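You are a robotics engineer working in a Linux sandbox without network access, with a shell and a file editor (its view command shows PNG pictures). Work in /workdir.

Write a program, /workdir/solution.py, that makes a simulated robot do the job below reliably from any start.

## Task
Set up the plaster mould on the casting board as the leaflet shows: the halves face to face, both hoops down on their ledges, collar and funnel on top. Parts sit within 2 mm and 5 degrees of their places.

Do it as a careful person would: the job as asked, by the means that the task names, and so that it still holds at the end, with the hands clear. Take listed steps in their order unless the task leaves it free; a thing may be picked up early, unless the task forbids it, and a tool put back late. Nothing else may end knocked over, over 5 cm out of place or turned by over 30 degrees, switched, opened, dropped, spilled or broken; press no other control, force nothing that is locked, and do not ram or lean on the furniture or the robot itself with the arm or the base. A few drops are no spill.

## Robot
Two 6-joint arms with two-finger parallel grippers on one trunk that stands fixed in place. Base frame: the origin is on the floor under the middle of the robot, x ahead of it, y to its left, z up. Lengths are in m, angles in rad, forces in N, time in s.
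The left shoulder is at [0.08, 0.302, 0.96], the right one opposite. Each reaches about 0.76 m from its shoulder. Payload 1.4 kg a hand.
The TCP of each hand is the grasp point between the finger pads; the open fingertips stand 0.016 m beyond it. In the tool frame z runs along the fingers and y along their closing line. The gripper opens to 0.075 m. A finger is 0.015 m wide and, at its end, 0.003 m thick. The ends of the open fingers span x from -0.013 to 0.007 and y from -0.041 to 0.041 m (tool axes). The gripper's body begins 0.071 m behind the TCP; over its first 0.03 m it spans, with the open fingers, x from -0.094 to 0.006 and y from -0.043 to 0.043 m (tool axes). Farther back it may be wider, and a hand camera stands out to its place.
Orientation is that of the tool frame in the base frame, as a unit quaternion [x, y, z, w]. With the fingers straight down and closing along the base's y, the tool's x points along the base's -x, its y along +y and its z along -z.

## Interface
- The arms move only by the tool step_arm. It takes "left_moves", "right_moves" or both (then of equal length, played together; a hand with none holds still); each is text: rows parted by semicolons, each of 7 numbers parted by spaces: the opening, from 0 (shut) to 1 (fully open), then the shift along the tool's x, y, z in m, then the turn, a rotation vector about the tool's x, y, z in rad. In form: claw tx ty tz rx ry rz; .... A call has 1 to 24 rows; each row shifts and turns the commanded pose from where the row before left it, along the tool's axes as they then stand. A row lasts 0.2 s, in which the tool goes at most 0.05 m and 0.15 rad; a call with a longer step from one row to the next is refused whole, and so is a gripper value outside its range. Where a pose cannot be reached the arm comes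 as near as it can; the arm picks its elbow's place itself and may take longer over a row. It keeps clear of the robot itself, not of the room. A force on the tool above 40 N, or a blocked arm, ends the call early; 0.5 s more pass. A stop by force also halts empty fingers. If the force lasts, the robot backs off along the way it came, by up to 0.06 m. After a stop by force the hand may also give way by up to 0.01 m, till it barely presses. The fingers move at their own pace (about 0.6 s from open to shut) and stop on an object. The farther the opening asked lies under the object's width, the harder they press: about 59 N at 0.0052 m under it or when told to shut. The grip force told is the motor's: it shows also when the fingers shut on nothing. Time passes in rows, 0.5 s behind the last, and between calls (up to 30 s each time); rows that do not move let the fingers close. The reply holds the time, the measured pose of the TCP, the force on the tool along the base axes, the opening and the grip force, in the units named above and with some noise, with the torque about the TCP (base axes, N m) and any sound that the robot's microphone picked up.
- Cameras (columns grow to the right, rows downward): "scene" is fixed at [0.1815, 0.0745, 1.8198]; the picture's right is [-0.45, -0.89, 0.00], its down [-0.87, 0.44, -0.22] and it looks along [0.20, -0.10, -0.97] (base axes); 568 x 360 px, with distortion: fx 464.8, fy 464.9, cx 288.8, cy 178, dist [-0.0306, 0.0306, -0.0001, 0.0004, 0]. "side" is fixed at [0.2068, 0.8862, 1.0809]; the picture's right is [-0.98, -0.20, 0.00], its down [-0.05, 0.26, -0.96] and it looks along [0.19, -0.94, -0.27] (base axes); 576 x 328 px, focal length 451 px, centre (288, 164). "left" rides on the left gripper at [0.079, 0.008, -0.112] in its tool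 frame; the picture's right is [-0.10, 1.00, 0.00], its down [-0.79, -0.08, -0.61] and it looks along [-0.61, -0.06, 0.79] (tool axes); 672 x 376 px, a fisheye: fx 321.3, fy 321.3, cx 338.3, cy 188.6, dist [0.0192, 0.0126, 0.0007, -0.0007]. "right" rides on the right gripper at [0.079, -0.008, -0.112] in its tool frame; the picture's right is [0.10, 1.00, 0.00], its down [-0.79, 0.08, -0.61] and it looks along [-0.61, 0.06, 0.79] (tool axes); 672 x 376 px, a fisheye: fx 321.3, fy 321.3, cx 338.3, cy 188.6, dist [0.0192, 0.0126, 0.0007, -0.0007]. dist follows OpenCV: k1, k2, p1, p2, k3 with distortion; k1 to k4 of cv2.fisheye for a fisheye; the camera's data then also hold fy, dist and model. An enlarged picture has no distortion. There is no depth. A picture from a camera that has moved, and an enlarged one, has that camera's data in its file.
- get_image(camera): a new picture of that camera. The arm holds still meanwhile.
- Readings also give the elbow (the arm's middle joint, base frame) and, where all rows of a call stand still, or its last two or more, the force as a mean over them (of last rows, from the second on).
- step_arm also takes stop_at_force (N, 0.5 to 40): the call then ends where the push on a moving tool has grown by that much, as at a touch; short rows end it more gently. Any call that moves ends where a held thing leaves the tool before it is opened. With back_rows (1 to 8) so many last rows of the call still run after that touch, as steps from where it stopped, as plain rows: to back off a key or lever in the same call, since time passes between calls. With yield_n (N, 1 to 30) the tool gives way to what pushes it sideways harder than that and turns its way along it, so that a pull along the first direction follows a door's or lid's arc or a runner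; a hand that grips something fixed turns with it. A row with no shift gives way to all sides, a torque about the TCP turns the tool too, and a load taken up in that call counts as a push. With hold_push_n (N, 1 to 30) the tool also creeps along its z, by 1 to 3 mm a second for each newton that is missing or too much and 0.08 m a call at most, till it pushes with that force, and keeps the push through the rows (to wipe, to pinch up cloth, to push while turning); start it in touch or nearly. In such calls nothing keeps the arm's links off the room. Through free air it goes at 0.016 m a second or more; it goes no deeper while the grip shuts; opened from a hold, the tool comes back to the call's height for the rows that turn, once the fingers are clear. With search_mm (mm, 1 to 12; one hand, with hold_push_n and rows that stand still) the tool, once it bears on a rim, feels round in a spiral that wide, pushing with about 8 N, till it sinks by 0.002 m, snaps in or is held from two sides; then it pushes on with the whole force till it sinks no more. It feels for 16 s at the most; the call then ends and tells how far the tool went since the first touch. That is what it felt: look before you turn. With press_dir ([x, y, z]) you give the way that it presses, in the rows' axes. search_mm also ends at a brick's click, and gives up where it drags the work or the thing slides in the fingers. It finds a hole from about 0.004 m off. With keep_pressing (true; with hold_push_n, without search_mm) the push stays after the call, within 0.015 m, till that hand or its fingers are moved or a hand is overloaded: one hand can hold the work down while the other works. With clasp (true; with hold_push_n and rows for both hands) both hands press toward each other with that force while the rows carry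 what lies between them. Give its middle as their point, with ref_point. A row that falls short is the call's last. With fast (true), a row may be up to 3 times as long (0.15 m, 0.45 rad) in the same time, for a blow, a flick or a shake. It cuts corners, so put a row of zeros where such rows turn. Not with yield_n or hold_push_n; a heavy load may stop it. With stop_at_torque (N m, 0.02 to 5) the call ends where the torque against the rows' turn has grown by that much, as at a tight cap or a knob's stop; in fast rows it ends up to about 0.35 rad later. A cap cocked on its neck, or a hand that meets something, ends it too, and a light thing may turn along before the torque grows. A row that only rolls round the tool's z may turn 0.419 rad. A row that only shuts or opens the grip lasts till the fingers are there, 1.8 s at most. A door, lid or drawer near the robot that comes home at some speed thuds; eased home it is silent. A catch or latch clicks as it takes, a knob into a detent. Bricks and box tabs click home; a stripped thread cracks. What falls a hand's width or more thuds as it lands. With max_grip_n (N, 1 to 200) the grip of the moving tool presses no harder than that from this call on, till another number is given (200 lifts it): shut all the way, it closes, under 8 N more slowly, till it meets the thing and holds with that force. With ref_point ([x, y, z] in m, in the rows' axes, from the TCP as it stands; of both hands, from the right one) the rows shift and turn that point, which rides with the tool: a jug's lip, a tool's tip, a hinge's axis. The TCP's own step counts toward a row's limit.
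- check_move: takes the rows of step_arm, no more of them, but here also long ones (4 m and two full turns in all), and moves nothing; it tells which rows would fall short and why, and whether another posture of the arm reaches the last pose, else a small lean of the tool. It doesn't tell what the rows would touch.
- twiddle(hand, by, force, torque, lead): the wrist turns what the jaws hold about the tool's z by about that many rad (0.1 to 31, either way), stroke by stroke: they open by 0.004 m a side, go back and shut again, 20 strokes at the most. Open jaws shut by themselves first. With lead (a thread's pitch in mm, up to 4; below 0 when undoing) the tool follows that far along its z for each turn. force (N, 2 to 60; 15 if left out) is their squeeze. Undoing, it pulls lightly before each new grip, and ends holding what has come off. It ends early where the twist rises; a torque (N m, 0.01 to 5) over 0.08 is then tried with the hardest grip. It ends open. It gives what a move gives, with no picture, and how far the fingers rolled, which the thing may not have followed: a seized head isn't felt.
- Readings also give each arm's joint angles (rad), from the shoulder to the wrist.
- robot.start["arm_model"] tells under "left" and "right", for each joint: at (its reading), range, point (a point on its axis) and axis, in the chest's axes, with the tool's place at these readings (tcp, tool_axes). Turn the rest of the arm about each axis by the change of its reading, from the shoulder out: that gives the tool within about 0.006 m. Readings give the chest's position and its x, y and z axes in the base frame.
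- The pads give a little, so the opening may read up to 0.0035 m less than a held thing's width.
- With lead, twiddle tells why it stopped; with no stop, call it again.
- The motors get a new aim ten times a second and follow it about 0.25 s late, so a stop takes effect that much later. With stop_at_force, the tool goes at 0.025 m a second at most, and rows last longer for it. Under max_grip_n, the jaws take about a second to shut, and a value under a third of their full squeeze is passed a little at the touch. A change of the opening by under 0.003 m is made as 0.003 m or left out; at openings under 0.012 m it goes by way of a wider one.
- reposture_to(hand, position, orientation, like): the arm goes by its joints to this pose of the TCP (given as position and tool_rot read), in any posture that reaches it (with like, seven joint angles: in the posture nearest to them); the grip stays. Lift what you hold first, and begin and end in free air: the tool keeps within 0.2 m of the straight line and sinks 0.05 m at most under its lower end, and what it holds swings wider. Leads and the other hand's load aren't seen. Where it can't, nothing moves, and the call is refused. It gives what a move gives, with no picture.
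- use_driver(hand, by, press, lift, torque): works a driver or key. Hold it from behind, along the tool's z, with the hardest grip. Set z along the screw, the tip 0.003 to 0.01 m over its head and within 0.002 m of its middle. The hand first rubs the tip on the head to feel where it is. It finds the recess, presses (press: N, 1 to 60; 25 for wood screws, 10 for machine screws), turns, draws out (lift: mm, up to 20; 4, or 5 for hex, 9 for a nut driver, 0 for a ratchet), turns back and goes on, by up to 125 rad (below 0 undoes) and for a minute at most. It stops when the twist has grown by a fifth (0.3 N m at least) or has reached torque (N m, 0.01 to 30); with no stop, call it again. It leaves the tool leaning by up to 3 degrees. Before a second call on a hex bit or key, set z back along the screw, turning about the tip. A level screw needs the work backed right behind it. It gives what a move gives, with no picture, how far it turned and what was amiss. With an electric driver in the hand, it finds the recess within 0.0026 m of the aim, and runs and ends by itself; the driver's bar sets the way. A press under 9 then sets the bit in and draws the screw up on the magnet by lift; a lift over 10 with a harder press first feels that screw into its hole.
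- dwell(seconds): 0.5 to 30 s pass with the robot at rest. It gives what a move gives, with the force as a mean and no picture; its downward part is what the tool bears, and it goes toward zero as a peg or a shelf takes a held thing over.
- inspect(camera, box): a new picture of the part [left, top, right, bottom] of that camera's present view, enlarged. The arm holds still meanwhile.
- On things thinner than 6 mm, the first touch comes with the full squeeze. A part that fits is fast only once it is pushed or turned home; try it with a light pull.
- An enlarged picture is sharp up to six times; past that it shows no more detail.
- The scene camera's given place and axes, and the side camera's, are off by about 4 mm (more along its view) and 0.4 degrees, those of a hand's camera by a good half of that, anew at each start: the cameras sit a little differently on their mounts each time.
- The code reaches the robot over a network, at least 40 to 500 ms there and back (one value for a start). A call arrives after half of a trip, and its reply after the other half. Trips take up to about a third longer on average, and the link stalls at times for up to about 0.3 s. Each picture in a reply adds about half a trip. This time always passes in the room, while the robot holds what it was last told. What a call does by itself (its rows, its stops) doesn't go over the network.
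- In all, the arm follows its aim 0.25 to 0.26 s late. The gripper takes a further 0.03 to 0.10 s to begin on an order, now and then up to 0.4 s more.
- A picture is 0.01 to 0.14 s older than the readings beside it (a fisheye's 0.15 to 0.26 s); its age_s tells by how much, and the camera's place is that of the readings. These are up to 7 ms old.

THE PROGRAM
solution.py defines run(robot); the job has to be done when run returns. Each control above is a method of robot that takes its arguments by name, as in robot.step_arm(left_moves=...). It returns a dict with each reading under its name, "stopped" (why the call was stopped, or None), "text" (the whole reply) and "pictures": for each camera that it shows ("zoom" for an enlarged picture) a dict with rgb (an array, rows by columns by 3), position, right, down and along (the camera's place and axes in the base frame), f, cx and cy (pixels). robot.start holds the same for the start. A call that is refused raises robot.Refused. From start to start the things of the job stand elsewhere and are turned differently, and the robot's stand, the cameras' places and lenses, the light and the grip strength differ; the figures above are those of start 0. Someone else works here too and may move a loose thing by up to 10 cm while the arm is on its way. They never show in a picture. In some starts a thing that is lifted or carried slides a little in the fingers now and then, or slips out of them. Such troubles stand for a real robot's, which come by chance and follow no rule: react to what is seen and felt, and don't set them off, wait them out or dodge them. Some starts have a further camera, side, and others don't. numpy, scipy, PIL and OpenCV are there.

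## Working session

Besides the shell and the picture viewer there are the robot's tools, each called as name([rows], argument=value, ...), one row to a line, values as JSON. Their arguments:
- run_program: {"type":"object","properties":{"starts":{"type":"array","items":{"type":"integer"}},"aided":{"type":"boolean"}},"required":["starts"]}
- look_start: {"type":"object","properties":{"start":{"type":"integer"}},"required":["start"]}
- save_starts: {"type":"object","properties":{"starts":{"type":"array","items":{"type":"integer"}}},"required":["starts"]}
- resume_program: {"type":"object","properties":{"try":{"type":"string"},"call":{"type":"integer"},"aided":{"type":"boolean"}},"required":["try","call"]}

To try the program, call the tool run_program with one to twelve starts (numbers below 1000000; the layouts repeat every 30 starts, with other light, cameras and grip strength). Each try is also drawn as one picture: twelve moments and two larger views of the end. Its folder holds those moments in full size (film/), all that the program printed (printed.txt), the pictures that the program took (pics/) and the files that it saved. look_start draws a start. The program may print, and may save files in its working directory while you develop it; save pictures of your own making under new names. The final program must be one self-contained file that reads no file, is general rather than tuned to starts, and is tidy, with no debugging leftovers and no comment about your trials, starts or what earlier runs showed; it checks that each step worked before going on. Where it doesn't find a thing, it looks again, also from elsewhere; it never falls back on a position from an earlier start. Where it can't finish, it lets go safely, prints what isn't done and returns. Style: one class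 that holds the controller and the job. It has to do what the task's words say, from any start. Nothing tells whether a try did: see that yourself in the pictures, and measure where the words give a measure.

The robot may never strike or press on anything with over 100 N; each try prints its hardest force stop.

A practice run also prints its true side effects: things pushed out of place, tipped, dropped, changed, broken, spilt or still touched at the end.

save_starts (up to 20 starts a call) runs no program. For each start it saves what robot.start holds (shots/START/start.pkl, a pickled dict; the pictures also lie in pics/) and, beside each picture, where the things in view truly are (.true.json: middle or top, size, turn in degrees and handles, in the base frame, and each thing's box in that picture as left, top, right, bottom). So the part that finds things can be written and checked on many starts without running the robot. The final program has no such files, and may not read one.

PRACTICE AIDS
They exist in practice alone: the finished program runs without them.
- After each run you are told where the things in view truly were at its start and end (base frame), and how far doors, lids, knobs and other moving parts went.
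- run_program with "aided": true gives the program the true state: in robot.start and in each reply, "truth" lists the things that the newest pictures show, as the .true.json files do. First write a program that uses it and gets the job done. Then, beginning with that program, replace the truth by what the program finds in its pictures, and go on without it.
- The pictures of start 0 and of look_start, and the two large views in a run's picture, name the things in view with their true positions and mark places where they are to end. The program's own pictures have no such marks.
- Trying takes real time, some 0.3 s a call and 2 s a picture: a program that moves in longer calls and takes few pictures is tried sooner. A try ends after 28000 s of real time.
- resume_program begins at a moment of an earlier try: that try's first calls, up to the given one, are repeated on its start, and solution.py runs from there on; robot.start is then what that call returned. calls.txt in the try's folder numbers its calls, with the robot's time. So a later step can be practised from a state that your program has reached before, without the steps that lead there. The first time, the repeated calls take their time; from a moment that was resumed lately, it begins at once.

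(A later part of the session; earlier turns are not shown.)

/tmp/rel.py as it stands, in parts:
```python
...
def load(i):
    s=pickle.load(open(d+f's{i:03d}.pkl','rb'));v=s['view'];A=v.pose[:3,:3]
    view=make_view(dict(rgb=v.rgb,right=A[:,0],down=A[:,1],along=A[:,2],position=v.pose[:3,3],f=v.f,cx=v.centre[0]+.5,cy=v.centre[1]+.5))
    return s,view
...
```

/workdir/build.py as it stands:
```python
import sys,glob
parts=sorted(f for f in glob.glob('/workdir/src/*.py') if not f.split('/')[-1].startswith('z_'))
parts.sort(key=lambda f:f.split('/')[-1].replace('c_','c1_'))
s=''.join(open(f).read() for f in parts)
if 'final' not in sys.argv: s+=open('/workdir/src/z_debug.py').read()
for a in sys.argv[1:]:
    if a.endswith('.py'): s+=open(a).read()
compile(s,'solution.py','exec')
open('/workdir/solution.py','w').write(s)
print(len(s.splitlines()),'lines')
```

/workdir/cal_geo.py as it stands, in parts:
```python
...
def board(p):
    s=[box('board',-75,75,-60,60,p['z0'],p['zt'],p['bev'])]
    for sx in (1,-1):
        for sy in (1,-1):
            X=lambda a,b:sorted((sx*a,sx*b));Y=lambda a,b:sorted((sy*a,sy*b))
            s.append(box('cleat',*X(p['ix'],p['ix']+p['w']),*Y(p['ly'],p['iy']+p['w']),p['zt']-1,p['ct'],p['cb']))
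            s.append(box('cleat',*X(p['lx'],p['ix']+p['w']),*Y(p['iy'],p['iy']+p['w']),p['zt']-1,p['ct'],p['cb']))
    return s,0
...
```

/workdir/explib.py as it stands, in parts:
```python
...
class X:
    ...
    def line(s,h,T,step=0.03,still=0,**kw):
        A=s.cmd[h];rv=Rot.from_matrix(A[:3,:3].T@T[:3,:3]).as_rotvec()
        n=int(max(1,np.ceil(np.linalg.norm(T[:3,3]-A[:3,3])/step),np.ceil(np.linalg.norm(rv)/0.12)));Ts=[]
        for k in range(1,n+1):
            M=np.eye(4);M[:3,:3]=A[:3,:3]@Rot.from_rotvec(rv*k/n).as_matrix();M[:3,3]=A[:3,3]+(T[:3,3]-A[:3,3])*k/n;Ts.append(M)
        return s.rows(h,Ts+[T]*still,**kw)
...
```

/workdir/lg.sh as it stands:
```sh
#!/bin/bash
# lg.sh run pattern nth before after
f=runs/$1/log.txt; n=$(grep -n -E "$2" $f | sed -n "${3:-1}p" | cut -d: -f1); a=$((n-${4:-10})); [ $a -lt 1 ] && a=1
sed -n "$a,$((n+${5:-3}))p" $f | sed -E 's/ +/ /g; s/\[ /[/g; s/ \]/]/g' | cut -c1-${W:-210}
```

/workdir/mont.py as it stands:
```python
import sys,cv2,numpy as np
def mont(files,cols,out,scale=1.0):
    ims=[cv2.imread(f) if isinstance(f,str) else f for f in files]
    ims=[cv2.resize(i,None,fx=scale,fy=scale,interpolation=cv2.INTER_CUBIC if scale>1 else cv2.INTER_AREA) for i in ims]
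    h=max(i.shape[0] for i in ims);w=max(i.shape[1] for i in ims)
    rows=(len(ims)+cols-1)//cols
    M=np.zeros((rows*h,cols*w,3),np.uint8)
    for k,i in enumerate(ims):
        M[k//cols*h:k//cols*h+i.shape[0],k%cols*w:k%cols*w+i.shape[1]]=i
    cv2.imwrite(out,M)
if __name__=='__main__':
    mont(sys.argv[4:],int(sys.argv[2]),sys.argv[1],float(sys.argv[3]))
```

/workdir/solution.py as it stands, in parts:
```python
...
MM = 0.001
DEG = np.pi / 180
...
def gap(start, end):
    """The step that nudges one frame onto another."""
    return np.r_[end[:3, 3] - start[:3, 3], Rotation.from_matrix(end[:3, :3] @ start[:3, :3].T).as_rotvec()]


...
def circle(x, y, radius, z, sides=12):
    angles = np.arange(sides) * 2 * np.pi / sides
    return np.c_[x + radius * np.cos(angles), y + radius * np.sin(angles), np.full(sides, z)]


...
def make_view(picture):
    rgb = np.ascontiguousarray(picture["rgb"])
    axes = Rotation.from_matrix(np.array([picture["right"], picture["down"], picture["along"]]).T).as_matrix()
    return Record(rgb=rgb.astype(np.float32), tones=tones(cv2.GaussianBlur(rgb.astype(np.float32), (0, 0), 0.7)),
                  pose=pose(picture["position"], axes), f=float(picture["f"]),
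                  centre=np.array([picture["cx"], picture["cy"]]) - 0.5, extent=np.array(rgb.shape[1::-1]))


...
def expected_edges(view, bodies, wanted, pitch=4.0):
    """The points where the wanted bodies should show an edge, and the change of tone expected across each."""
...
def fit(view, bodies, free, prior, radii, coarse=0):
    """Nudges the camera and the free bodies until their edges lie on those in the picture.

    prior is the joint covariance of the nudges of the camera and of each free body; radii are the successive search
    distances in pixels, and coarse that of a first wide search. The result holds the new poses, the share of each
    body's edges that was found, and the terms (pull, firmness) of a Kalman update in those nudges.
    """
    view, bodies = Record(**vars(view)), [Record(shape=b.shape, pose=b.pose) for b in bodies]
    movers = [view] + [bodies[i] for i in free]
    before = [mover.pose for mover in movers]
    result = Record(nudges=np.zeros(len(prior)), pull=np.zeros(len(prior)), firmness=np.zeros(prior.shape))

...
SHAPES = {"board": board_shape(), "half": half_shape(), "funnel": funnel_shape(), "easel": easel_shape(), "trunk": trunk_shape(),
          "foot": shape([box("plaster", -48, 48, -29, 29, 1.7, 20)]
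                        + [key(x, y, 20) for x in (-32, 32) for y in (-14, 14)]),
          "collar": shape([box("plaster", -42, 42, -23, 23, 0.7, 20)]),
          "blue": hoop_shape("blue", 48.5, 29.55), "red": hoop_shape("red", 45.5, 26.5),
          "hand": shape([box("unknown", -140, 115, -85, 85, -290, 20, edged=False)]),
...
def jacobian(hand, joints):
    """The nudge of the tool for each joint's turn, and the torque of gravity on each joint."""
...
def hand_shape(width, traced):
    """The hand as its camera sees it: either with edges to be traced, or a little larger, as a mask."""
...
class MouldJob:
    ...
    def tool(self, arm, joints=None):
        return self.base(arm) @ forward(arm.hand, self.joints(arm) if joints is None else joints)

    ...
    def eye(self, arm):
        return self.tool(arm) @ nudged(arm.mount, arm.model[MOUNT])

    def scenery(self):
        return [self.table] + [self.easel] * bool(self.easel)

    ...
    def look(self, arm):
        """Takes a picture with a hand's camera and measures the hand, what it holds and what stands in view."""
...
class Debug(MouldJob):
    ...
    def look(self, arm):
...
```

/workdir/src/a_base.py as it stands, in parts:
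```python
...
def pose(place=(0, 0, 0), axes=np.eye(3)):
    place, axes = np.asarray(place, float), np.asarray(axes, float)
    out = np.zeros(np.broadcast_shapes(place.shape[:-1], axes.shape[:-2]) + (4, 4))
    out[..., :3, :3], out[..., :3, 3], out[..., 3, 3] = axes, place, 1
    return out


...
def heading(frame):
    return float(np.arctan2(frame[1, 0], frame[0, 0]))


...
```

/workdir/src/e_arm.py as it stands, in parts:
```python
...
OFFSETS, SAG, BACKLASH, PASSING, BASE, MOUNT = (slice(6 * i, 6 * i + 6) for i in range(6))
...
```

```bash
cd /workdir && cat > t_ext3.py <<'EOF'
import sys,pickle,numpy as np
from solution import *
L=pickle.load(open(sys.argv[1],'rb'))
tags=np.array([l[0] for l in L]);aim=np.array([l[1] for l in L]);read=np.array([l[2] for l in L]);F=np.array([l[4] for l in L])
W=1200;im=np.full((900,W,3),255,np.uint8);cols=[(0,0,0),(0,0,255),(0,160,0),(255,0,0),(200,200,0),(255,0,255)]
X=lambda i:int(20+i*(W-40)/len(L))
for j in range(6):
    for i in range(1,len(L)):
        for arr,th in ((read-read[0],2),(aim-aim[0],1)):
            cv2.line(im,(X(i-1),int(300-arr[i-1,j]*3500)),(X(i),int(300-arr[i,j]*3500)),cols[j],th)
tau=np.array([jacobian('right',q)[0].T@f for q,f in zip(read,F)])
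for j in (0,1,2,3,5):
    for i in range(1,len(L)): cv2.line(im,(X(i-1),int(750-tau[i-1,j]*130)),(X(i),int(750-tau[i,j]*130)),cols[j],1)
for y in range(-8,9): cv2.line(im,(0,300+35*y),(12,300+35*y),(0,0,0),1)
cv2.line(im,(0,750),(W,750),(128,128,128),1)
cv2.imwrite('tmp.png',im)
np.set_printoptions(suppress=True,precision=1,linewidth=220,floatmode='fixed')
for tag,j in (('out',2),('side',0),('j6',5),('j2+',2)):
    k=np.flatnonzero(tags==tag);print(tag,'aim step %.2f'%((aim[k[1],j]-aim[k[0],j])*1e3),(read[k,j]-read[k-1,j])*1e3)
EOF
python3 t_ext3.py runs/018_start0/ext.pkl
```

```text
out aim step -1.65 [  0.2  -0.1   0.0  -0.6   0.0  -8.6  -0.0   0.0  -1.4  -0.1  -0.0  -0.1  -0.0  -0.1  -0.0  -1.4   0.0   0.2  -0.0 -31.2  -0.2   0.0  -0.0  -0.1  -0.1  -1.2  -0.1  -9.2  -0.1  -1.3  -0.0  -0.1  -0.7   0.0  -0.0  -3.0
  -0.1  -0.2  -8.4  -0.0   0.0  -0.4  -1.3  -0.1   0.0]
side aim step 0.34 [-0.2  0.2  0.0  0.0  0.2 -0.0 -0.0  1.0  0.0 -0.0  0.5  0.0  0.0  0.2  0.2  0.2  0.0  0.0  0.2  0.0  0.2  0.4  0.0  0.5  0.2  0.0  0.2  0.0  0.0  0.2  1.0  0.2  0.4  0.0  0.2]
j6 aim step 0.80 [ 0.1 -0.0  0.1  0.1  0.1  0.0  0.1  0.0  6.8  0.1  0.0  2.4 -0.0  0.0  0.0 -0.0  0.0  0.1 -0.0  2.6  1.3  3.8 -0.4  0.0  0.0  0.0  0.0  1.1  1.0  0.0]
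j2+ aim step 0.00 [  0.0   0.0   3.2   0.0   1.1   0.0   6.0   0.1  -1.6  -0.1   3.0   0.1   0.4   1.2   0.3 -12.5   0.4  -0.1  -0.2   0.0   0.2   0.0   0.0   0.0  -1.3   1.1  -2.8  -0.0   0.0  -0.1   0.0  -0.0  -0.0   1.0   0.2   0.0
  -3.2  -0.1   0.0  -0.1]
```

View /workdir/tmp.png

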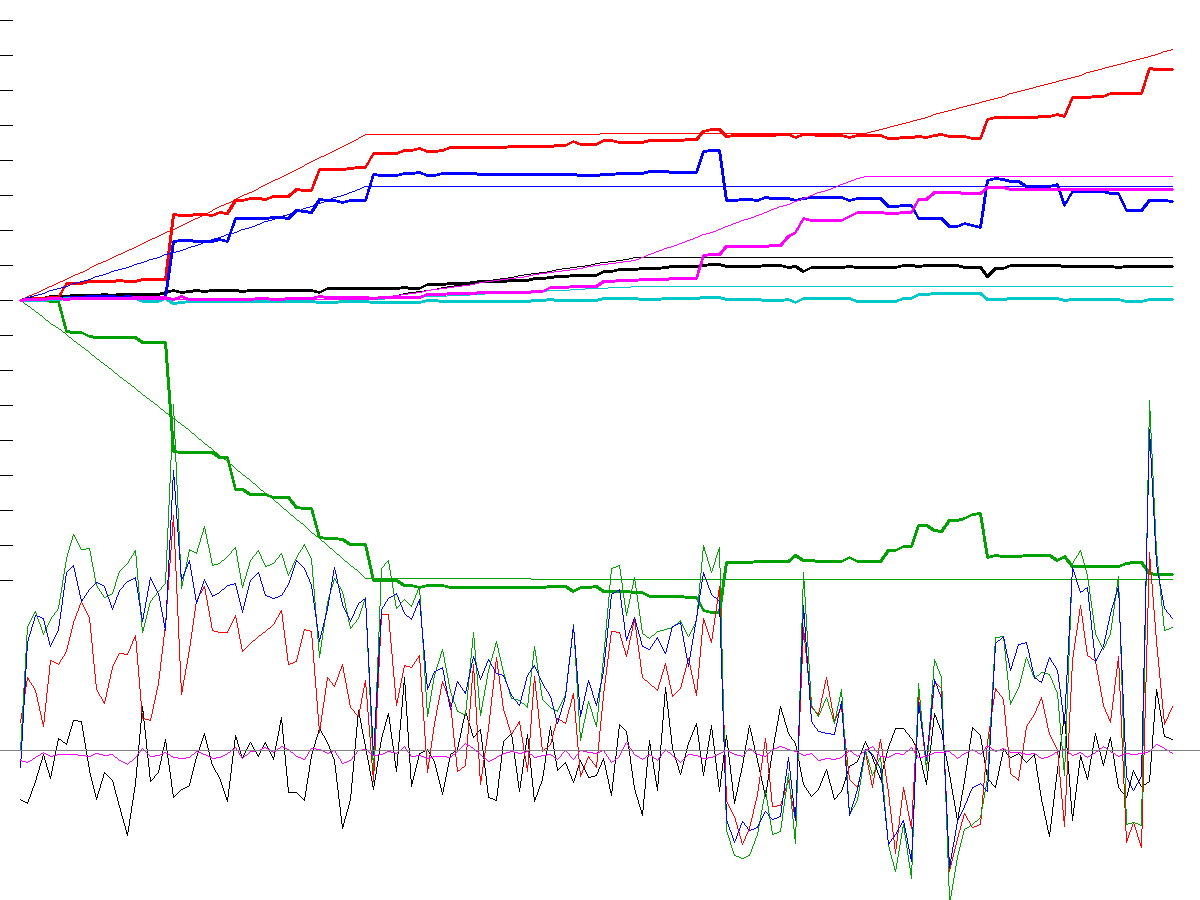

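```bash
cd /workdir && for s in 49 50 51; do echo == $s; W=200 ./lg.sh 016_start$s "PLACE half" 2 4 9 | cut -c1-230; done
```

```text
== 49
[146.7] look#31 0.8s tool [0.19 0.03 0.12 -0.01 -0.04 0.] doubt 1.6 half:147/0.97 red:69/0.96
[146.7] settle 0.7 -> 0.7 in 0 [0.52 0.42 -0.48 0.11 0.03 -0.01]
[152.6] look#32 1.1s tool [-0.05 -0.17 -0.28 -0.03 0.03 -0.03] doubt 1.7 half*:120/0.97 red:82/0.96 slid [0.19 0.16 -0.05 -0.1 -0.12 0.05]
[152.6] picked width 45.7 force 33.0 in-hand off [-0.71 0.16 -0.92 -0.1 -0.09 0.05]
[152.6] PLACE half 0
[158.8] look#33 1.6s tool [-0.62 0.35 -0.6 -0.11 0.09 0.15] doubt 0.6 board:29/0.91 half*:50/0.87 half:108/0.97 blue:30/0.91 red:254/0.96 slid [-0.04 0.11 0.43 -0.04 -0.04 -0.]
[160.8] settle 5.0 -> 1.9 in 1 [1.19 1.27 2.07 0.15 -0.15 0.02]
[168.4] lower 40->10 (-0.7 -0.1 -0.4) (1.0 1.0 1.8) (1.2 1.8 2.2) (-1.7 -1.3 -1.3) (0.3 -0.4 0.3) [-0.06 0.13 -0.17] j3 1.64
[168.4] identify half 14/0.00 from first guess [11.41 -0.01 -0.21 -0.01 -10. 0.02]
[168.4] look#34 1.4s tool [0.07 -0.39 -0.14 -0.08 -0.01 -0.01] doubt 0.6 board:56/0.95 half:134/0.98 blue:29/0.91 red:151/0.94 slid [-8.36 0. 7.77 -0. -10. -0.]
[173.6] settle 13.2 -> 4.4 in 3 [-4.12 -0.9 -2.54 -0.37 1. 0.23]
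[173.6] look#35 1.7s tool [1.24 -0.17 -0.01 0.02 -0.13 -0.03] doubt 0.5 board:64/0.96 half:147/0.98 blue:50/0.94 red:255/0.96 slid [0. 0. 0. 0. 0. 0.]
[178.1] settle 5.6 -> 5.3 in 3 [-4.83 -2.02 -1.4 -0.46 0.9 0.28]
[178.1] look#36 1.6s tool [0.49 -0.72 -0.02 -0.09 -0.03 -0.05] doubt 0.5 board:66/0.96 half:151/0.97 blue:50/0.94 red:255/0.96 slid [0. 0. 0. 0. 0. 0.]
== 50
[117.7] look#27 1.1s tool [0.27 0.08 -0.06 0.01 -0.03 0.01] doubt 1.2 half:123/0.97
[117.7] settle 0.9 -> 0.9 in 0 [-0.2 -0.34 1.98 -0.16 -0.08 0.04]
[122.6] look#28 1.1s tool [-0. 0. 0. -0. 0. 0.01] doubt 1.4 half*:88/0.96 slid [-0.2 -0.12 -0.09 0.01 -0.43 -0.17]
[122.6] picked width 45.6 force 35.0 in-hand off [-2.36 -0.12 -2.77 0.01 -0.62 -0.17]
[122.6] PLACE half 0
[126.0] look#29 1.0s tool [-0.31 -0.19 0.14 -0.01 0.01 0.06] doubt 0.5 board:118/0.97 half*:85/0.97 half:100/0.97 collar:127/0.97 funnel:38/0.78 slid [-0.05 0.01 0.06 -0.07 0.1 -0.02]
[128.7] settle 4.7 -> 2.6 in 2 [-2.36 1.03 0.51 0.03 0.57 -0.11]
[134.7] lower 40->10 (0.6 0.9 2.6) (-0.3 -0.0 -0.8) (-0.3 0.5 -0.4) (0.6 0.5 -0.3) (-0.6 -1.0 -0.8) [-0.02 0.01 -0.1] j3 1.42
[134.7] identify half 20/0.87 from first guess [22.69 -0.05 3.88 -0.11 -19.62 -0.08]
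[134.7] look#30 1.8s tool [-0.02 0.09 0.08 0.04 -0.01 0.01] doubt 0.5 board:112/0.97 half*:20/0.87 half:214/0.99 collar:106/0.97 funnel:35/0.84 slid [-22.35 0.03 5.48 0.07 -19.61 0.05]
[140.0] settle 25.6 -> 13.6 in 3 [-1.6 13.41 -1.07 2.46 0.16 0.38]
[140.0] identify half 100/0.97 from first guess [-23.2 -0.06 4.06 0.01 20.11 -0.04]
[140.0] look#31 1.6s tool [0.03 -3.07 0.06 -0.4 -0.14 -0.26] doubt 0.5 board:159/0.98 half*:100/0.97 half:57/0.14 red:48/0.92 collar:82/0.96 funnel:40/0.77 slid [22.86 -0.12 -5.61 0.05 20.09 0.06]
[145.2] settle 14.0 -> 4.0 in 3 [-0.94 -3.88 -1.09 -0.61 0.22 0.]
== 51
[139.1] look#36 1.2s tool [0.1 -0.04 -0.13 0.01 -0.02 -0.01] doubt 1.2 half:73/0.65
[142.8] settle 4.4 -> 0.6 in 3 [-0.35 0.41 -0.06 0.12 -0.18 -0.25]
[147.2] look#37 0.9s tool [0.01 0.01 0. 0.02 -0.01 -0.02] doubt 1.5 half*:67/0.96 slid [0.53 0.25 -1.26 0.42 -0.56 0.28]
[147.2] picked width 45.9 force 30.8 in-hand off [2.54 0.25 -1.98 0.42 -0.24 0.29]
[147.2] PLACE half 0
[151.4] identify half 12/0.00 from first guess [23.62 0.21 0.53 0.18 -20. -0.01]
[151.4] look#38 1.0s tool [0.63 0.1 -0.45 0.02 -0.11 0.07] doubt 0.9 half:65/0.93 funnel:17/0.55 slid [-14.1 0.08 19.02 0. -20. -0.]
[155.0] settle 24.1 -> 6.3 in 2 [-1.2 6.06 -1.64 1.01 0.31 0.38]
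[161.5] lower 40->10 (-0.8 2.4 -0.6) (-1.6 0.8 -2.8) (1.7 -2.4 0.7) (1.6 -1.9 1.4) (0.7 -2.6 1.3) [-0.21 -0.26 -0.13] j3 1.10
[161.5] identify half 16/0.84 from first guess [-21.68 -0.34 8.24 -0.12 19.64 0.08]
[161.5] look#39 2.1s tool [0.2 -0.33 1.07 -0.08 -0.09 0.] doubt 0.7 board:62/0.95 half*:16/0.84 half:57/0.15 collar:34/0.92 funnel:31/0.88 slid [13.44 -0.13 -18.9 -0.09 19.63 -0.02]
[166.7] settle 27.8 -> 7.8 in 3 [-2.04 7.27 -4.17 0.25 1.21 0.53]
[166.7] identify half 10/0.00 from first guess [23.31 0.18 0.48 0.15 -20. 0.01]
[166.7] look#40 1.7s tool [0. 0. 0. 0. 0. 0.] doubt 1.5 half:55/0.04 slid [-14.28 0. 18.43 -0. -20. 0.]
```

```bash
cd /workdir && python3 mont.py tmp.png 3 0.62 runs/016_start49/o032.jpg runs/016_start49/o033.jpg runs/016_start49/o034.jpg runs/016_start50/o028.jpg runs/016_start50/o029.jpg runs/016_start50/o030.jpg runs/016_start51/o037.jpg runs/016_start51/o038.jpg runs/016_start51/o039.jpg; python3 -c "
import cv2;print(cv2.imread('/workdir/tmp.png').shape, cv2.imread('/workdir/runs/016_start51/o039.jpg').shape)"
```

```text
(1251, 1251, 3) (672, 672, 3)
```

View /workdir/tmp.png

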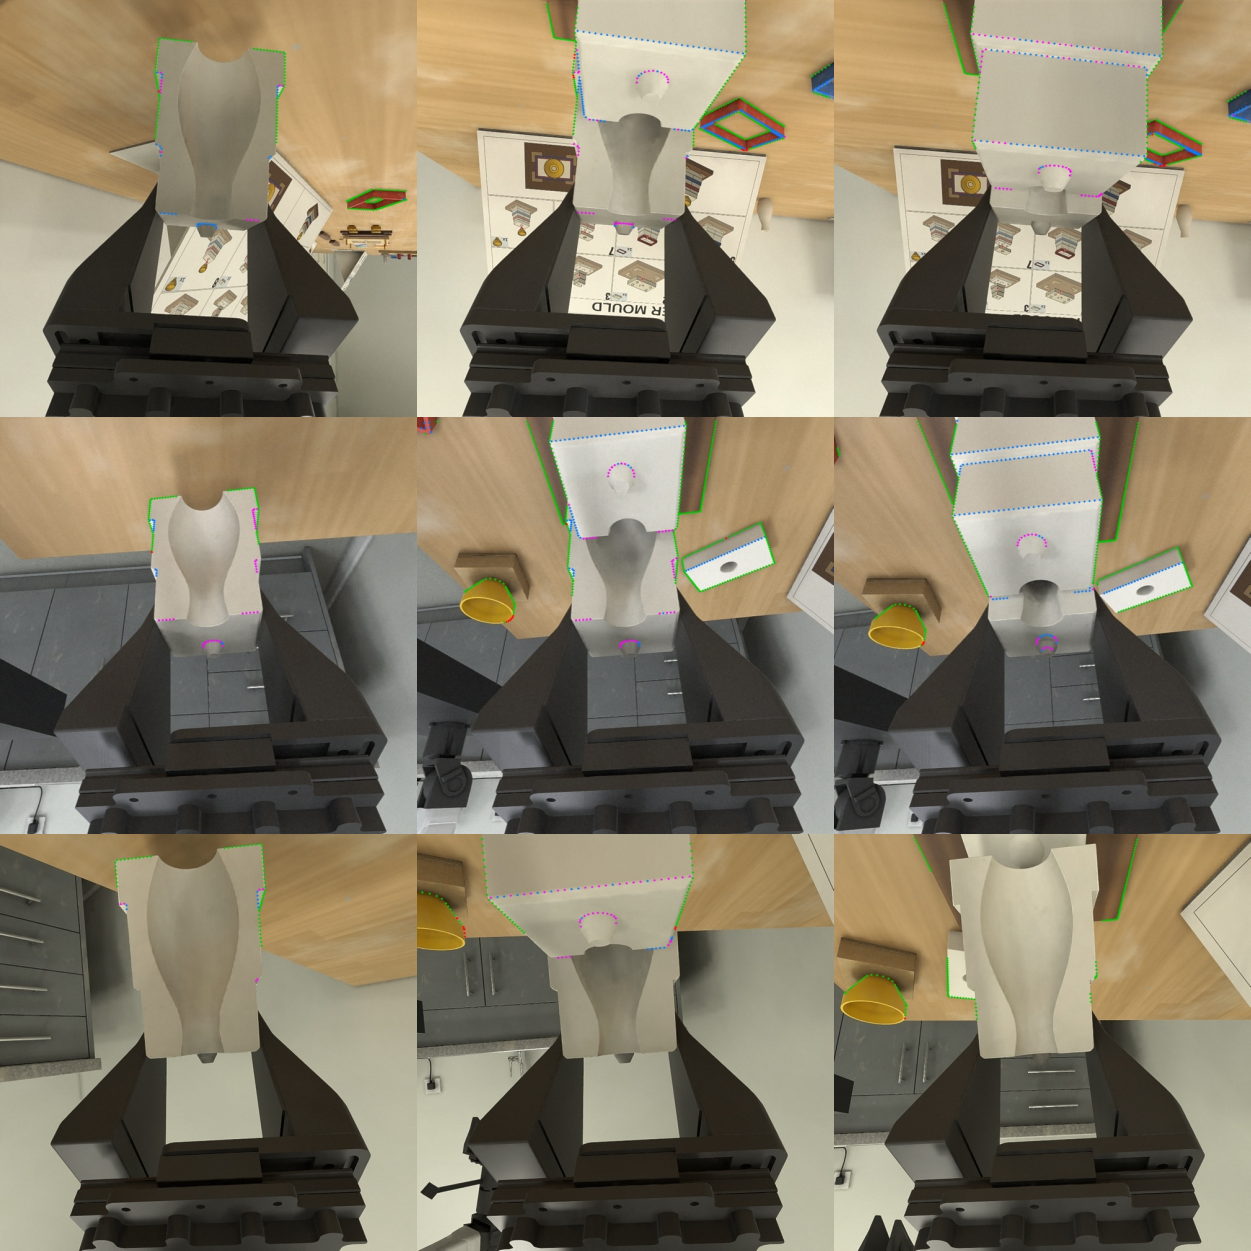

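```bash
cd /workdir && W=220 ./lg.sh 016_start48 "look#30" 1 8 14; python3 mont.py tmp.png 2 0.8 runs/016_start48/o030.jpg runs/016_start48/o031.jpg
```

```text
[119.8] look#27 1.3s tool [0.17 0.34 0.17 -0.07 -0.06 0.06] doubt 0.8 board:92/0.97 foot:56/0.95 half:92/0.96 half:304/0.99 blue:33/0.72 red:15/0.72 funnel:53/0.79
[119.8] settle 1.9 -> 1.9 in 0 [-1.21 0.07 -3.26 0.41 0.73 -0.06]
[125.7] lower 24->0 (-0.8 -0.1 -1.1) (-1.4 0.8 -1.3) (0.5 0.5 0.5) (-0.1 0.6 -1.2) [0.13 -0.01 0.12] j3 1.96
[125.7] look#28 1.4s tool [-0.06 -0.19 0.45 -0.06 -0.05 -0.01] doubt 0.8 board:88/0.95 foot:20/0.87 half:63/0.95 half:281/0.99 blue:21/0.67 funnel:51/0.70
[125.7] settle 1.0 -> 1.0 in 0 [0.09 0.78 -1.65 0.19 0.04 0.12]
[130.8] look#29 1.7s tool [0.19 0.12 0.08 0.01 -0.02 0.05] doubt 0.8 board:84/0.97 foot:50/0.94 half:111/0.96 half*:240/0.99 blue:53/0.62 red:68/0.96 funnel:56/0.76 slid [-0.24 0.31 -0.17 -0.05 -0.09 0.28]
[130.8] picked width 45.8 force 31.8 in-hand off [0.65 0.31 0.94 -0.05 0.03 0.28]
[130.8] PLACE half 1
[138.1] look#30 1.0s tool [3.83 0.79 6.76 -0.25 -1.3 0.06] doubt 0.9 board:101/0.74 foot:51/0.94 half:114/0.96 half*:211/0.92 collar:67/0.96 slid [1.75 -0.03 1.13 -0.08 0.03 -0.08]
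[141.2] settle 8.9 -> 0.4 in 2 [0.38 -0.04 -0.05 -0.06 0.11 0.04]
[147.6] lower 40->10 (1.3 -0.1 -4.2) (-1.4 0.3 -6.3) (2.1 -0.1 4.9) (1.0 -0.1 2.9) (-0.1 0.9 -2.8) [0.17 -0. -0.06] j3 0.73
[147.6] look#31 1.0s tool [-0. 0. 0. -0. 0. 0.] doubt 1.3 board:206/0.02 foot:43/0.07 half:43/0.01 half*:190/0.93 collar:36/0.08 slid [0.04 -0.03 0.43 -0.02 -0.04 -0.01]
[147.6] TROUBLE the board isn't where it was
[147.6] ^^^ widths [0.0458, 0.075] tool [[0.591, 0.173, 0.879], [0.213, -0.51, 1.073]]
[158.5] adopt funnel [0.412, 0.0] 3
[158.5] adopt board [0.6, 0.14] 110
[158.5] adopt half [0.56, -0.005] -19
[158.5] adopt red [0.419, 0.239] 99
[158.5] adopt collar [0.47, -0.127] 131
[158.5] adopt blue [0.577, 0.33] 87
[158.5] SURVEY 37 easel (array([0.71, 0.2]), -89) clutter []
[158.5] board 0.600 0.140 110; holder 0.412 0.000 3; foot 0.599 0.140 -70; half 0.560 -0.005 -19; half 0.192 0.495 -129; blue 0.577 0.330 87; red 0.419 0.239 99; collar 0.470 -0.127 131; funnel 0.412 0.000 3
[158.5] PLACE half 1
```

View /workdir/tmp.png

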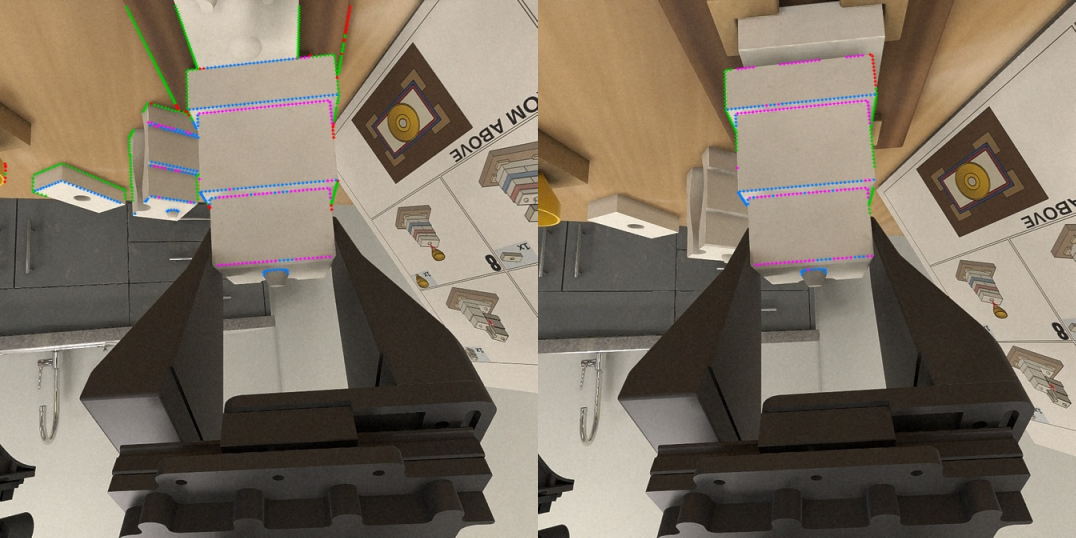

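```bash
cd /workdir && ls *.py; ls runs/016_start48/pics | head -8; cat runs/016_start48/pics/$(ls runs/016_start48/pics | grep json | sed -n 20p); cat t_survey.py | head -40
```

```text
build.py
cal_arm.py
cal_arm2.py
cal_arm3.py
cal_ba.py
cal_fing.py
cal_fing2.py
cal_geo.py
dev.py
ed.py
explib.py
kin.py
mont.py
solution.py
t_ext.py
t_ext2.py
t_ext3.py
t_fix.py
t_lag.py
t_lags.py
t_plan.py
t_show.py
t_survey.py
000_left.json
000_left.png
000_right.json
000_right.png
000_scene.json
000_scene.png
000_side.json
000_side.png
{"position": [0.399, 0.3512, 0.8375], "right": [-0.6235, 0.7751, 0.1019], "down": [0.32, 0.1341, 0.9379], "along": [0.7132, 0.6175, -0.3316], "f": 449.7, "cx": 336.5, "cy": 337.2, "age_s": 0.19}import sys,pickle,json,glob,time,re
from solution import *
from t_plan import L,KIND
def pic(f):
    j=json.load(open(f));j['rgb']=cv2.imread(f[:-4]+'png')[:,:,::-1];return j
class Replay(MouldJob):
    def __init__(self,d):
        st=dict(pickle.load(open('shots/0/start.pkl','rb')));st['pictures']={'scene':pic(d+'/pics/000_scene.json')}
        super().__init__(Record(start=st))
        self.saved=[pic(f) for f in sorted(glob.glob(d+'/pics/*_zoom.json'))];self.n=0;self.log=[]
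    def park(self,arm): pass
    def picture(self,camera,region):
        w=self.robot.start['pictures']['scene'];self.n+=1
        if region[2]-region[0]>500: return make_view(self.saved[0])
        c=(np.array(region).reshape(2,2).mean(0)-[w['cx'],w['cy']])/w['f']
        ray=np.array(w['along'])+c[0]*np.array(w['right'])+c[1]*np.array(w['down']);ray/=size(ray)
        vs=[make_view(p) for p in self.saved[1:]]
        return max(vs,key=lambda v:rays_through(v,np.array([v.extent/2]))[0]@ray)
    def fit_group(self,view,group,frame,others):
        f=super().fit_group(view,group,frame,others);self.log.append((self.n,group[0].thing.kind,f));return f
for d in sys.argv[1:]:
    if d=='-v': continue
    s=int(re.search(r'start(\d+)',d)[1]);job=Replay(d);t=time.time();job.search_scene();out=[];E=[]
    for th in job.things[:1]+job.things[2:]:
        if th.pose is None: out.append(th.kind+' LOST');continue
        tr=min((x for x in L[s%30] if KIND.get(x['name'])==th.kind),key=lambda x:size(th.pose[:2,3]-x['centre'][:2]))
        p=KIT[th.kind].period/DEG;dy=(heading(th.pose)/DEG-tr['yaw']+p/2)%p-p/2
        E.append((th.kind,(th.pose[:2,3]-tr['centre'][:2])/MM,dy*(th.kind!='funnel')))
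    m=np.median([e[1] for e in E],0)
    out+=[f'{k} {(e-m).round(1)} {dy:.0f}' for k,e,dy in E if size(e-m)>3.5 or abs(dy)>3]
    sup={}
    for n,k,f in job.log: sup[k]=max(sup.get(k,0),f.support)
    print(s,f'{time.time()-t:.1f}s pics {job.n} shift',m.round(0),'clutter',[c.shape.middle[:2].round(2).tolist() for c in job.clutter if size(c.shape.middle[:2]-WORK_MIDDLE)<.45],out,{k:round(float(v),2) for k,v in sup.items() if v<.85},flush=True)
    if '-v' in sys.argv:
        for n,k,f in job.log: print('    ',n,k,f.frame[:2,3].round(3),round(heading(f.frame)/DEG),round(f.support,2),f.count,round(f.quality,2))
```

```bash
cd /workdir && ls runs/016_start48/pics | sed -n 9,14p; cat > replay.py <<'EOF'
import sys,pickle,json,glob,time,re,zlib
from solution import *
np.set_printoptions(suppress=True,linewidth=200,precision=2)
UN=np.array([MM]*3+[DEG]*3)
START=pickle.load(open('/workdir/shots/0/start.pkl','rb'))
def pic(f):
    j=json.load(open(f));j['rgb']=cv2.imread(f[:-4]+'png')[:,:,::-1];return j
class Replay(MouldJob):
    def __init__(self,run,n):
        super().__init__(Record(start=START))
        d='/workdir/runs/'+run
        s=pickle.loads(zlib.decompress(open(f'{d}/s{n:03d}.pkz','rb').read()))
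        fresh=self.things
        self.arms,self.things,self.covariance,self.table,self.easel,self.clutter=(s[k] for k in ('arms','things','covariance','table','easel','clutter'))
        for t,f in zip(self.things,fresh):
            t.shape=SHAPES[t.kind]
            for k,v in vars(f).items(): vars(t).setdefault(k,v)
        self.board,self.holder=self.things[:2];self.arm=[a for a in self.arms if a.hand==s['arm']][0]
        self.view=make_view(pic(sorted(glob.glob(d+'/pics/*_zoom.json'))[n-1]));self.drawn=[];self.surveyed=True
    def picture(self,camera,region): return self.view
    def absorb(self,r):
        self.drawn.append(r.edges);super().absorb(r)
    def predicted(self,name):
        v=self.view;v.pose=self.eye(self.arm)
        b=[Record(shape=t.shape,pose=t.pose) for t in self.things if t.pose is not None];n=len(b)
        e=expected_edges(v,b+[Record(shape=hand_shape(self.arm.width,False),pose=self.tool(self.arm))]+self.scenery(),range(n))
        e.found=np.ones(len(e.pixels),bool);self.dump(name,[e])
    def dump(self,name,edges=None):
        im=np.ascontiguousarray(self.view.rgb[:,:,::-1].astype(np.uint8))
        for e in edges or self.drawn:
            for u,ok,o in zip(e.pixels,e.found,e.outline):
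                cv2.circle(im,tuple(np.round(u*8).astype(int)),11,((0,200,0) if o else (255,120,0)) if ok else ((0,0,255) if o else (255,0,255)),-1,cv2.LINE_AA,3)
        cv2.imwrite(name,im)
    def report(self,t0,h0):
        a=self.arm
        return ' '.join(['tool',str(gap(t0,self.tool(a))/UN)]+[f"{t.kind}{'*'*bool(t.arm)}:{t.count}/{t.support:.2f}" for t in self.things if t.pose is not None and t.count>=15]+(['slid',str(gap(h0,a.thing.in_hand)/UN)] if a.thing else []))
    def again(self):
        a=self.arm;t0,h0=self.tool(a),a.thing and a.thing.in_hand
        self.look(a);return self.report(t0,h0)
if __name__=='__main__':
    for n in sys.argv[2:]:
        j=Replay(sys.argv[1],int(n))
        if j.arm.mount is not None: j.predicted(f'/tmp/p{n}.png')
        print(n,j.again());j.dump(f'/tmp/f{n}.png')
EOF
python3 build.py final; OMP_NUM_THREADS=1 python3 replay.py 016_start48 30 31 && python3 mont.py tmp.png 2 0.8 /tmp/p30.png /tmp/p31.png
```

```text
004_zoom.json
004_zoom.png
005_zoom.json
005_zoom.png
006_zoom.json
006_zoom.png
1623 lines
30 tool [ 3.83  0.79  6.76 -0.25 -1.3   0.06] board:101/0.74 foot:51/0.94 half:114/0.96 half*:211/0.92 collar:67/0.96 slid [ 1.75 -0.03  1.13 -0.08  0.03 -0.08]
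31 tool [-0.  0.  0. -0.  0.  0.] board:206/0.02 foot:43/0.07 half:43/0.01 half*:190/0.93 collar:36/0.08 slid [ 0.04 -0.03  0.43 -0.02 -0.04 -0.01]
```

View /workdir/tmp.png

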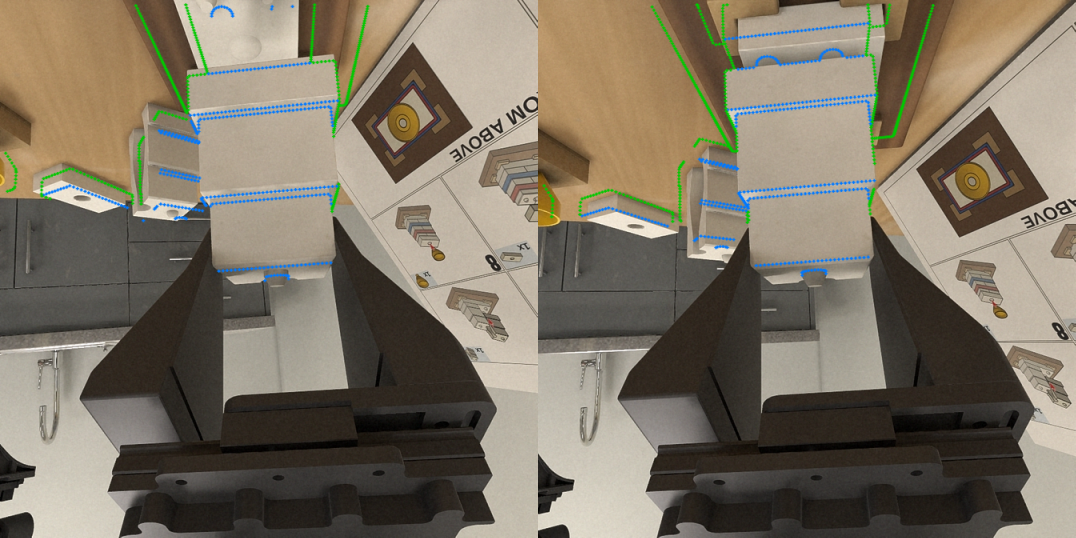

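```bash
cd /workdir && W=230 ./lg.sh 016_start48 "SURVEY" 1 0 1; grep -E "look#|PLACE|PLAN|SEATED" runs/016_start48/log.txt | head -32 | sed -E 's/ +/ /g' | cut -c1-170; cat > /tmp/a.py <<'EOF'
import sys;sys.path.insert(0,'/workdir')
from replay import *
for n in (12,16,17,18,19,22,23,26,29,30,31):
    try: j=Replay('016_start48',n)
    except Exception as e: continue
    print(n,j.arm.hand,j.arm.read,'board',j.board.pose[:3,3]*1e3,round(heading(j.board.pose)/DEG,1),'off',j.arm.model[OFFSETS]/DEG,'sag',j.arm.model[SAG]*1e3)
EOF
python3 /tmp/a.py
```

```text
[6.9] SURVEY 7 easel (array([0.71, 0.2]), -89) clutter []
[6.9] board 0.600 0.140 110; holder 0.412 0.000 2; foot 0.512 0.456 107; half 0.560 -0.005 -19; half 0.462 0.093 -180; blue 0.577 0.330 87; red 0.419 0.239 99; collar 0.470 -0.127 131; funnel 0.412 0.000 2
[ 6.9] PLAN foot left cost 2.8 lean 30 width 58 grip [-14. 0. 20.93] spot None 0.8s
[ 26.4] look#8 2.4s tool [ 2.21 3.32 11.21 0.73 -4.03 1.65] doubt 6.2 foot:185/0.98
[ 28.2] look#9 1.5s tool [-1.19 0.04 -1.47 -0.01 -1. 0.03] doubt 6.0 foot:283/0.99
[ 30.2] look#10 2.0s tool [-0.41 -0.63 -0.15 0.05 -0.32 -0.05] doubt 5.6 foot:286/0.98
[ 35.9] look#11 2.0s tool [ 0.01 -0.13 -0.11 -0.01 -0.09 -0.09] doubt 5.3 foot:292/0.95 blue:82/0.54
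[ 40.7] look#12 2.3s tool [-0. -0.01 0.01 -0. 0. 0. ] doubt 5.4 foot*:247/0.91 slid [ 0.07 0.05 -0.23 -0.09 -0.08 0.02]
[ 46.3] look#13 1.5s tool [-3.69 0.44 -1.7 0.22 0.17 -0.17] doubt 5.5 foot*:244/0.94 blue:177/0.98 slid [-0.5 -0.03 -0.4 -0.05 -0.1 -0.01]
[ 57.2] look#14 1.3s tool [ 0.25 -0.28 0.48 -0.1 -0. 0.01] doubt 4.8 foot:288/0.99 blue:197/0.98
[ 57.2] PLAN foot left cost 3.4 lean 36 width 58 grip [-14.7 0. 20.47] spot None 0.6s
[ 59.3] look#15 1.2s tool [-0.07 0.37 0.36 -0.03 -0.09 0.13] doubt 4.8 foot:284/0.99 blue:175/0.98
[ 61.2] look#16 1.6s tool [-0.32 -0.04 -0.53 -0.02 0.07 -0.02] doubt 4.8 foot:301/0.95 blue:162/0.98
[ 66.5] look#17 1.0s tool [-0.24 0.44 0.01 -0.03 -0.02 0.07] doubt 4.8 foot:308/0.95 blue:136/0.98
[ 72.5] look#18 1.2s tool [-0.18 -0.1 -0.21 -0.01 0.03 -0.01] doubt 4.8 foot*:256/0.94 blue:165/0.98 slid [-0.35 -0. 0.04 0.03 -0.08 -0.03]
[ 72.5] PLACE foot 1
[ 79.2] look#19 2.1s tool [-3.8 0.36 -1.19 0.5 -0.1 -0.51] doubt 0.4 board:282/0.95 foot*:203/0.98 half:34/0.84 half:66/0.93 collar:52/0.95 slid [ 0.18 -0.02 -0.17 -0.03 
[ 87.1] look#20 2.3s tool [-0.18 0.24 -0.35 0.09 -0.02 -0.02] doubt 0.4 board:336/0.95 foot*:196/0.91 half:31/0.88 half:43/0.87 collar:52/0.93 slid [ 2.87 -0.06 2.17 0.05
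[ 91.3] look#21 1.7s tool [-1.18 -0.2 -0.09 0.01 0.13 -0.03] doubt 0.4 board:302/0.94 foot*:188/0.93 half:28/0.87 half:41/0.80 collar:54/0.89 slid [-0.01 -0.01 -0.02 0.01
[ 95.0] look#22 1.5s tool [ 0.88 0.36 0.38 0.02 -0.17 0.11] doubt 0.4 board:348/0.96 foot*:202/0.90 half:24/0.81 half:37/0.85 collar:51/0.85 slid [-0.05 -0.01 -0.01 0.01 
[ 100.5] look#23 1.1s tool [ 0.27 -0.01 0.14 -0.01 -0.05 0.04] doubt 0.4 board:321/0.96 foot*:203/0.91 half:23/0.85 half:37/0.85 collar:52/0.91 slid [-0. -0. -0.02 -0. -0
[ 104.6] look#24 1.1s tool [-0.42 -0.19 -0.14 -0.01 0.08 -0.02] doubt 0.4 board:349/0.97 foot*:209/0.90 half:25/0.82 half:36/0.82 collar:51/0.93 slid [-0.01 -0. -0. -0.01
[ 111.7] look#25 1.5s tool [-0.26 -0.2 -0.17 0.03 0.06 -0.01] doubt 0.4 board:372/0.93 foot:262/0.95 half:84/0.95 half:52/0.89 collar:54/0.95
[ 111.7] SEATED foot
[ 111.7] PLAN half left cost 7.9 lean 42 width 46 grip [12.35 -0. 71.95] spot None 0.2s
[ 117.5] look#26 1.9s tool [ 2.86 -0.93 -0.5 0.09 -0.13 0.14] doubt 0.8 board:165/0.96 foot:92/0.97 half:150/0.98 half:255/0.99 blue:31/0.71 funnel:32/0.91
[ 119.8] look#27 1.3s tool [ 0.17 0.34 0.17 -0.07 -0.06 0.06] doubt 0.8 board:92/0.97 foot:56/0.95 half:92/0.96 half:304/0.99 blue:33/0.72 red:15/0.72 funnel:53/0.79
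[ 125.7] look#28 1.4s tool [-0.06 -0.19 0.45 -0.06 -0.05 -0.01] doubt 0.8 board:88/0.95 foot:20/0.87 half:63/0.95 half:281/0.99 blue:21/0.67 funnel:51/0.70
[ 130.8] look#29 1.7s tool [ 0.19 0.12 0.08 0.01 -0.02 0.05] doubt 0.8 board:84/0.97 foot:50/0.94 half:111/0.96 half*:240/0.99 blue:53/0.62 red:68/0.96 funnel:56/0.76 sli
[ 130.8] PLACE half 1
[ 138.1] look#30 1.0s tool [ 3.83 0.79 6.76 -0.25 -1.3 0.06] doubt 0.9 board:101/0.74 foot:51/0.94 half:114/0.96 half*:211/0.92 collar:67/0.96 slid [ 1.75 -0.03 1.13 -0.0
[ 147.6] look#31 1.0s tool [-0. 0. 0. -0. 0. 0.] doubt 1.3 board:206/0.02 foot:43/0.07 half:43/0.01 half*:190/0.93 collar:36/0.08 slid [ 0.04 -0.03 0.43 -0.02 -0.04 -0.01
[ 158.5] PLACE half 1
[ 172.1] look#38 2.2s tool [-1.28 0.09 -2.51 0.11 0.46 -0.02] doubt 1.3 board:107/0.84 foot:37/0.93 half:95/0.95 half*:213/0.97 collar:67/0.96 funnel:17/0.85 slid [ 4.08 
12 left [-0.2   1.11  0.86  1.31  2.1   1.66] board [599.55 139.7  750.  ] 110.1 off [ 0.11 -0.82 -1.11 -2.7  -0.14  1.39] sag [ 0.    1.91 -0.15  7.84  3.08  0.  ]
16 left [-0.23  0.65  1.83  0.17  1.89  0.44] board [599.55 139.7  750.  ] 110.1 off [ 0.04 -1.47  0.36 -3.78 -0.04  1.17] sag [ 0.    1.75  1.09 10.02  3.23  0.  ]
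17 left [-0.23  0.7   1.84  0.1   1.89  0.44] board [599.55 139.7  750.  ] 110.1 off [ 0.05 -1.45  0.54 -3.72 -0.08  1.18] sag [ 0.    1.69  0.22 10.29  3.23  0.  ]
18 left [-0.23  0.63  1.82  0.21  1.89  0.43] board [599.55 139.7  750.  ] 110.1 off [ 0.08 -1.46  0.65 -3.76 -0.09  1.26] sag [ 0.    1.69  0.17 10.03  3.17  0.  ]
19 left [ 0.17  1.17  0.71  0.99  1.05 -0.99] board [599.55 139.7  750.  ] 110.1 off [ 0.09 -1.47  0.65 -3.77 -0.09  1.26] sag [ 0.    1.65  0.31 10.02  3.17  0.  ]
22 left [ 0.14  1.2   0.74  0.89  0.97 -0.99] board [602.95 139.51 750.  ] 109.7 off [ 0.56 -0.87  0.47 -3.74  0.08  1.35] sag [0.   1.68 0.07 9.66 5.08 0.  ]
23 left [ 0.15  1.18  0.77  0.86  0.98 -0.98] board [602.74 139.48 750.  ] 109.7 off [ 0.5  -0.85  0.39 -3.62  0.11  1.33] sag [ 0.    1.75 -0.32  9.87  5.27  0.  ]
26 left [0.55 0.4  1.88 0.25 1.92 0.41] board [602.87 139.08 750.  ] 109.7 off [ 0.52 -0.9   0.37 -3.49  0.13  1.36] sag [ 0.    1.85 -0.82  9.68  5.37  0.  ]
29 left [0.55 0.45 1.93 0.2  1.92 0.42] board [603.49 139.26 750.  ] 109.9 off [ 0.41 -0.09  0.19 -3.45 -0.04  1.43] sag [ 0.    1.21 -1.09  6.28  4.97  0.  ]
30 left [ 0.1   1.08  0.56  1.2   0.93 -1.02] board [603.44 139.3  750.  ] 109.9 off [ 0.4  -0.08  0.16 -3.43 -0.03  1.41] sag [ 0.    1.21 -1.11  6.37  4.91  0.  ]
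31 left [ 0.1   1.06  0.73  1.06  0.91 -1.02] board [603.04 139.16 750.  ] 109.8 off [ 0.34  0.29  0.4  -3.73 -0.01  1.24] sag [ 0.    0.43 -1.2   6.05  4.79  0.  ]
```

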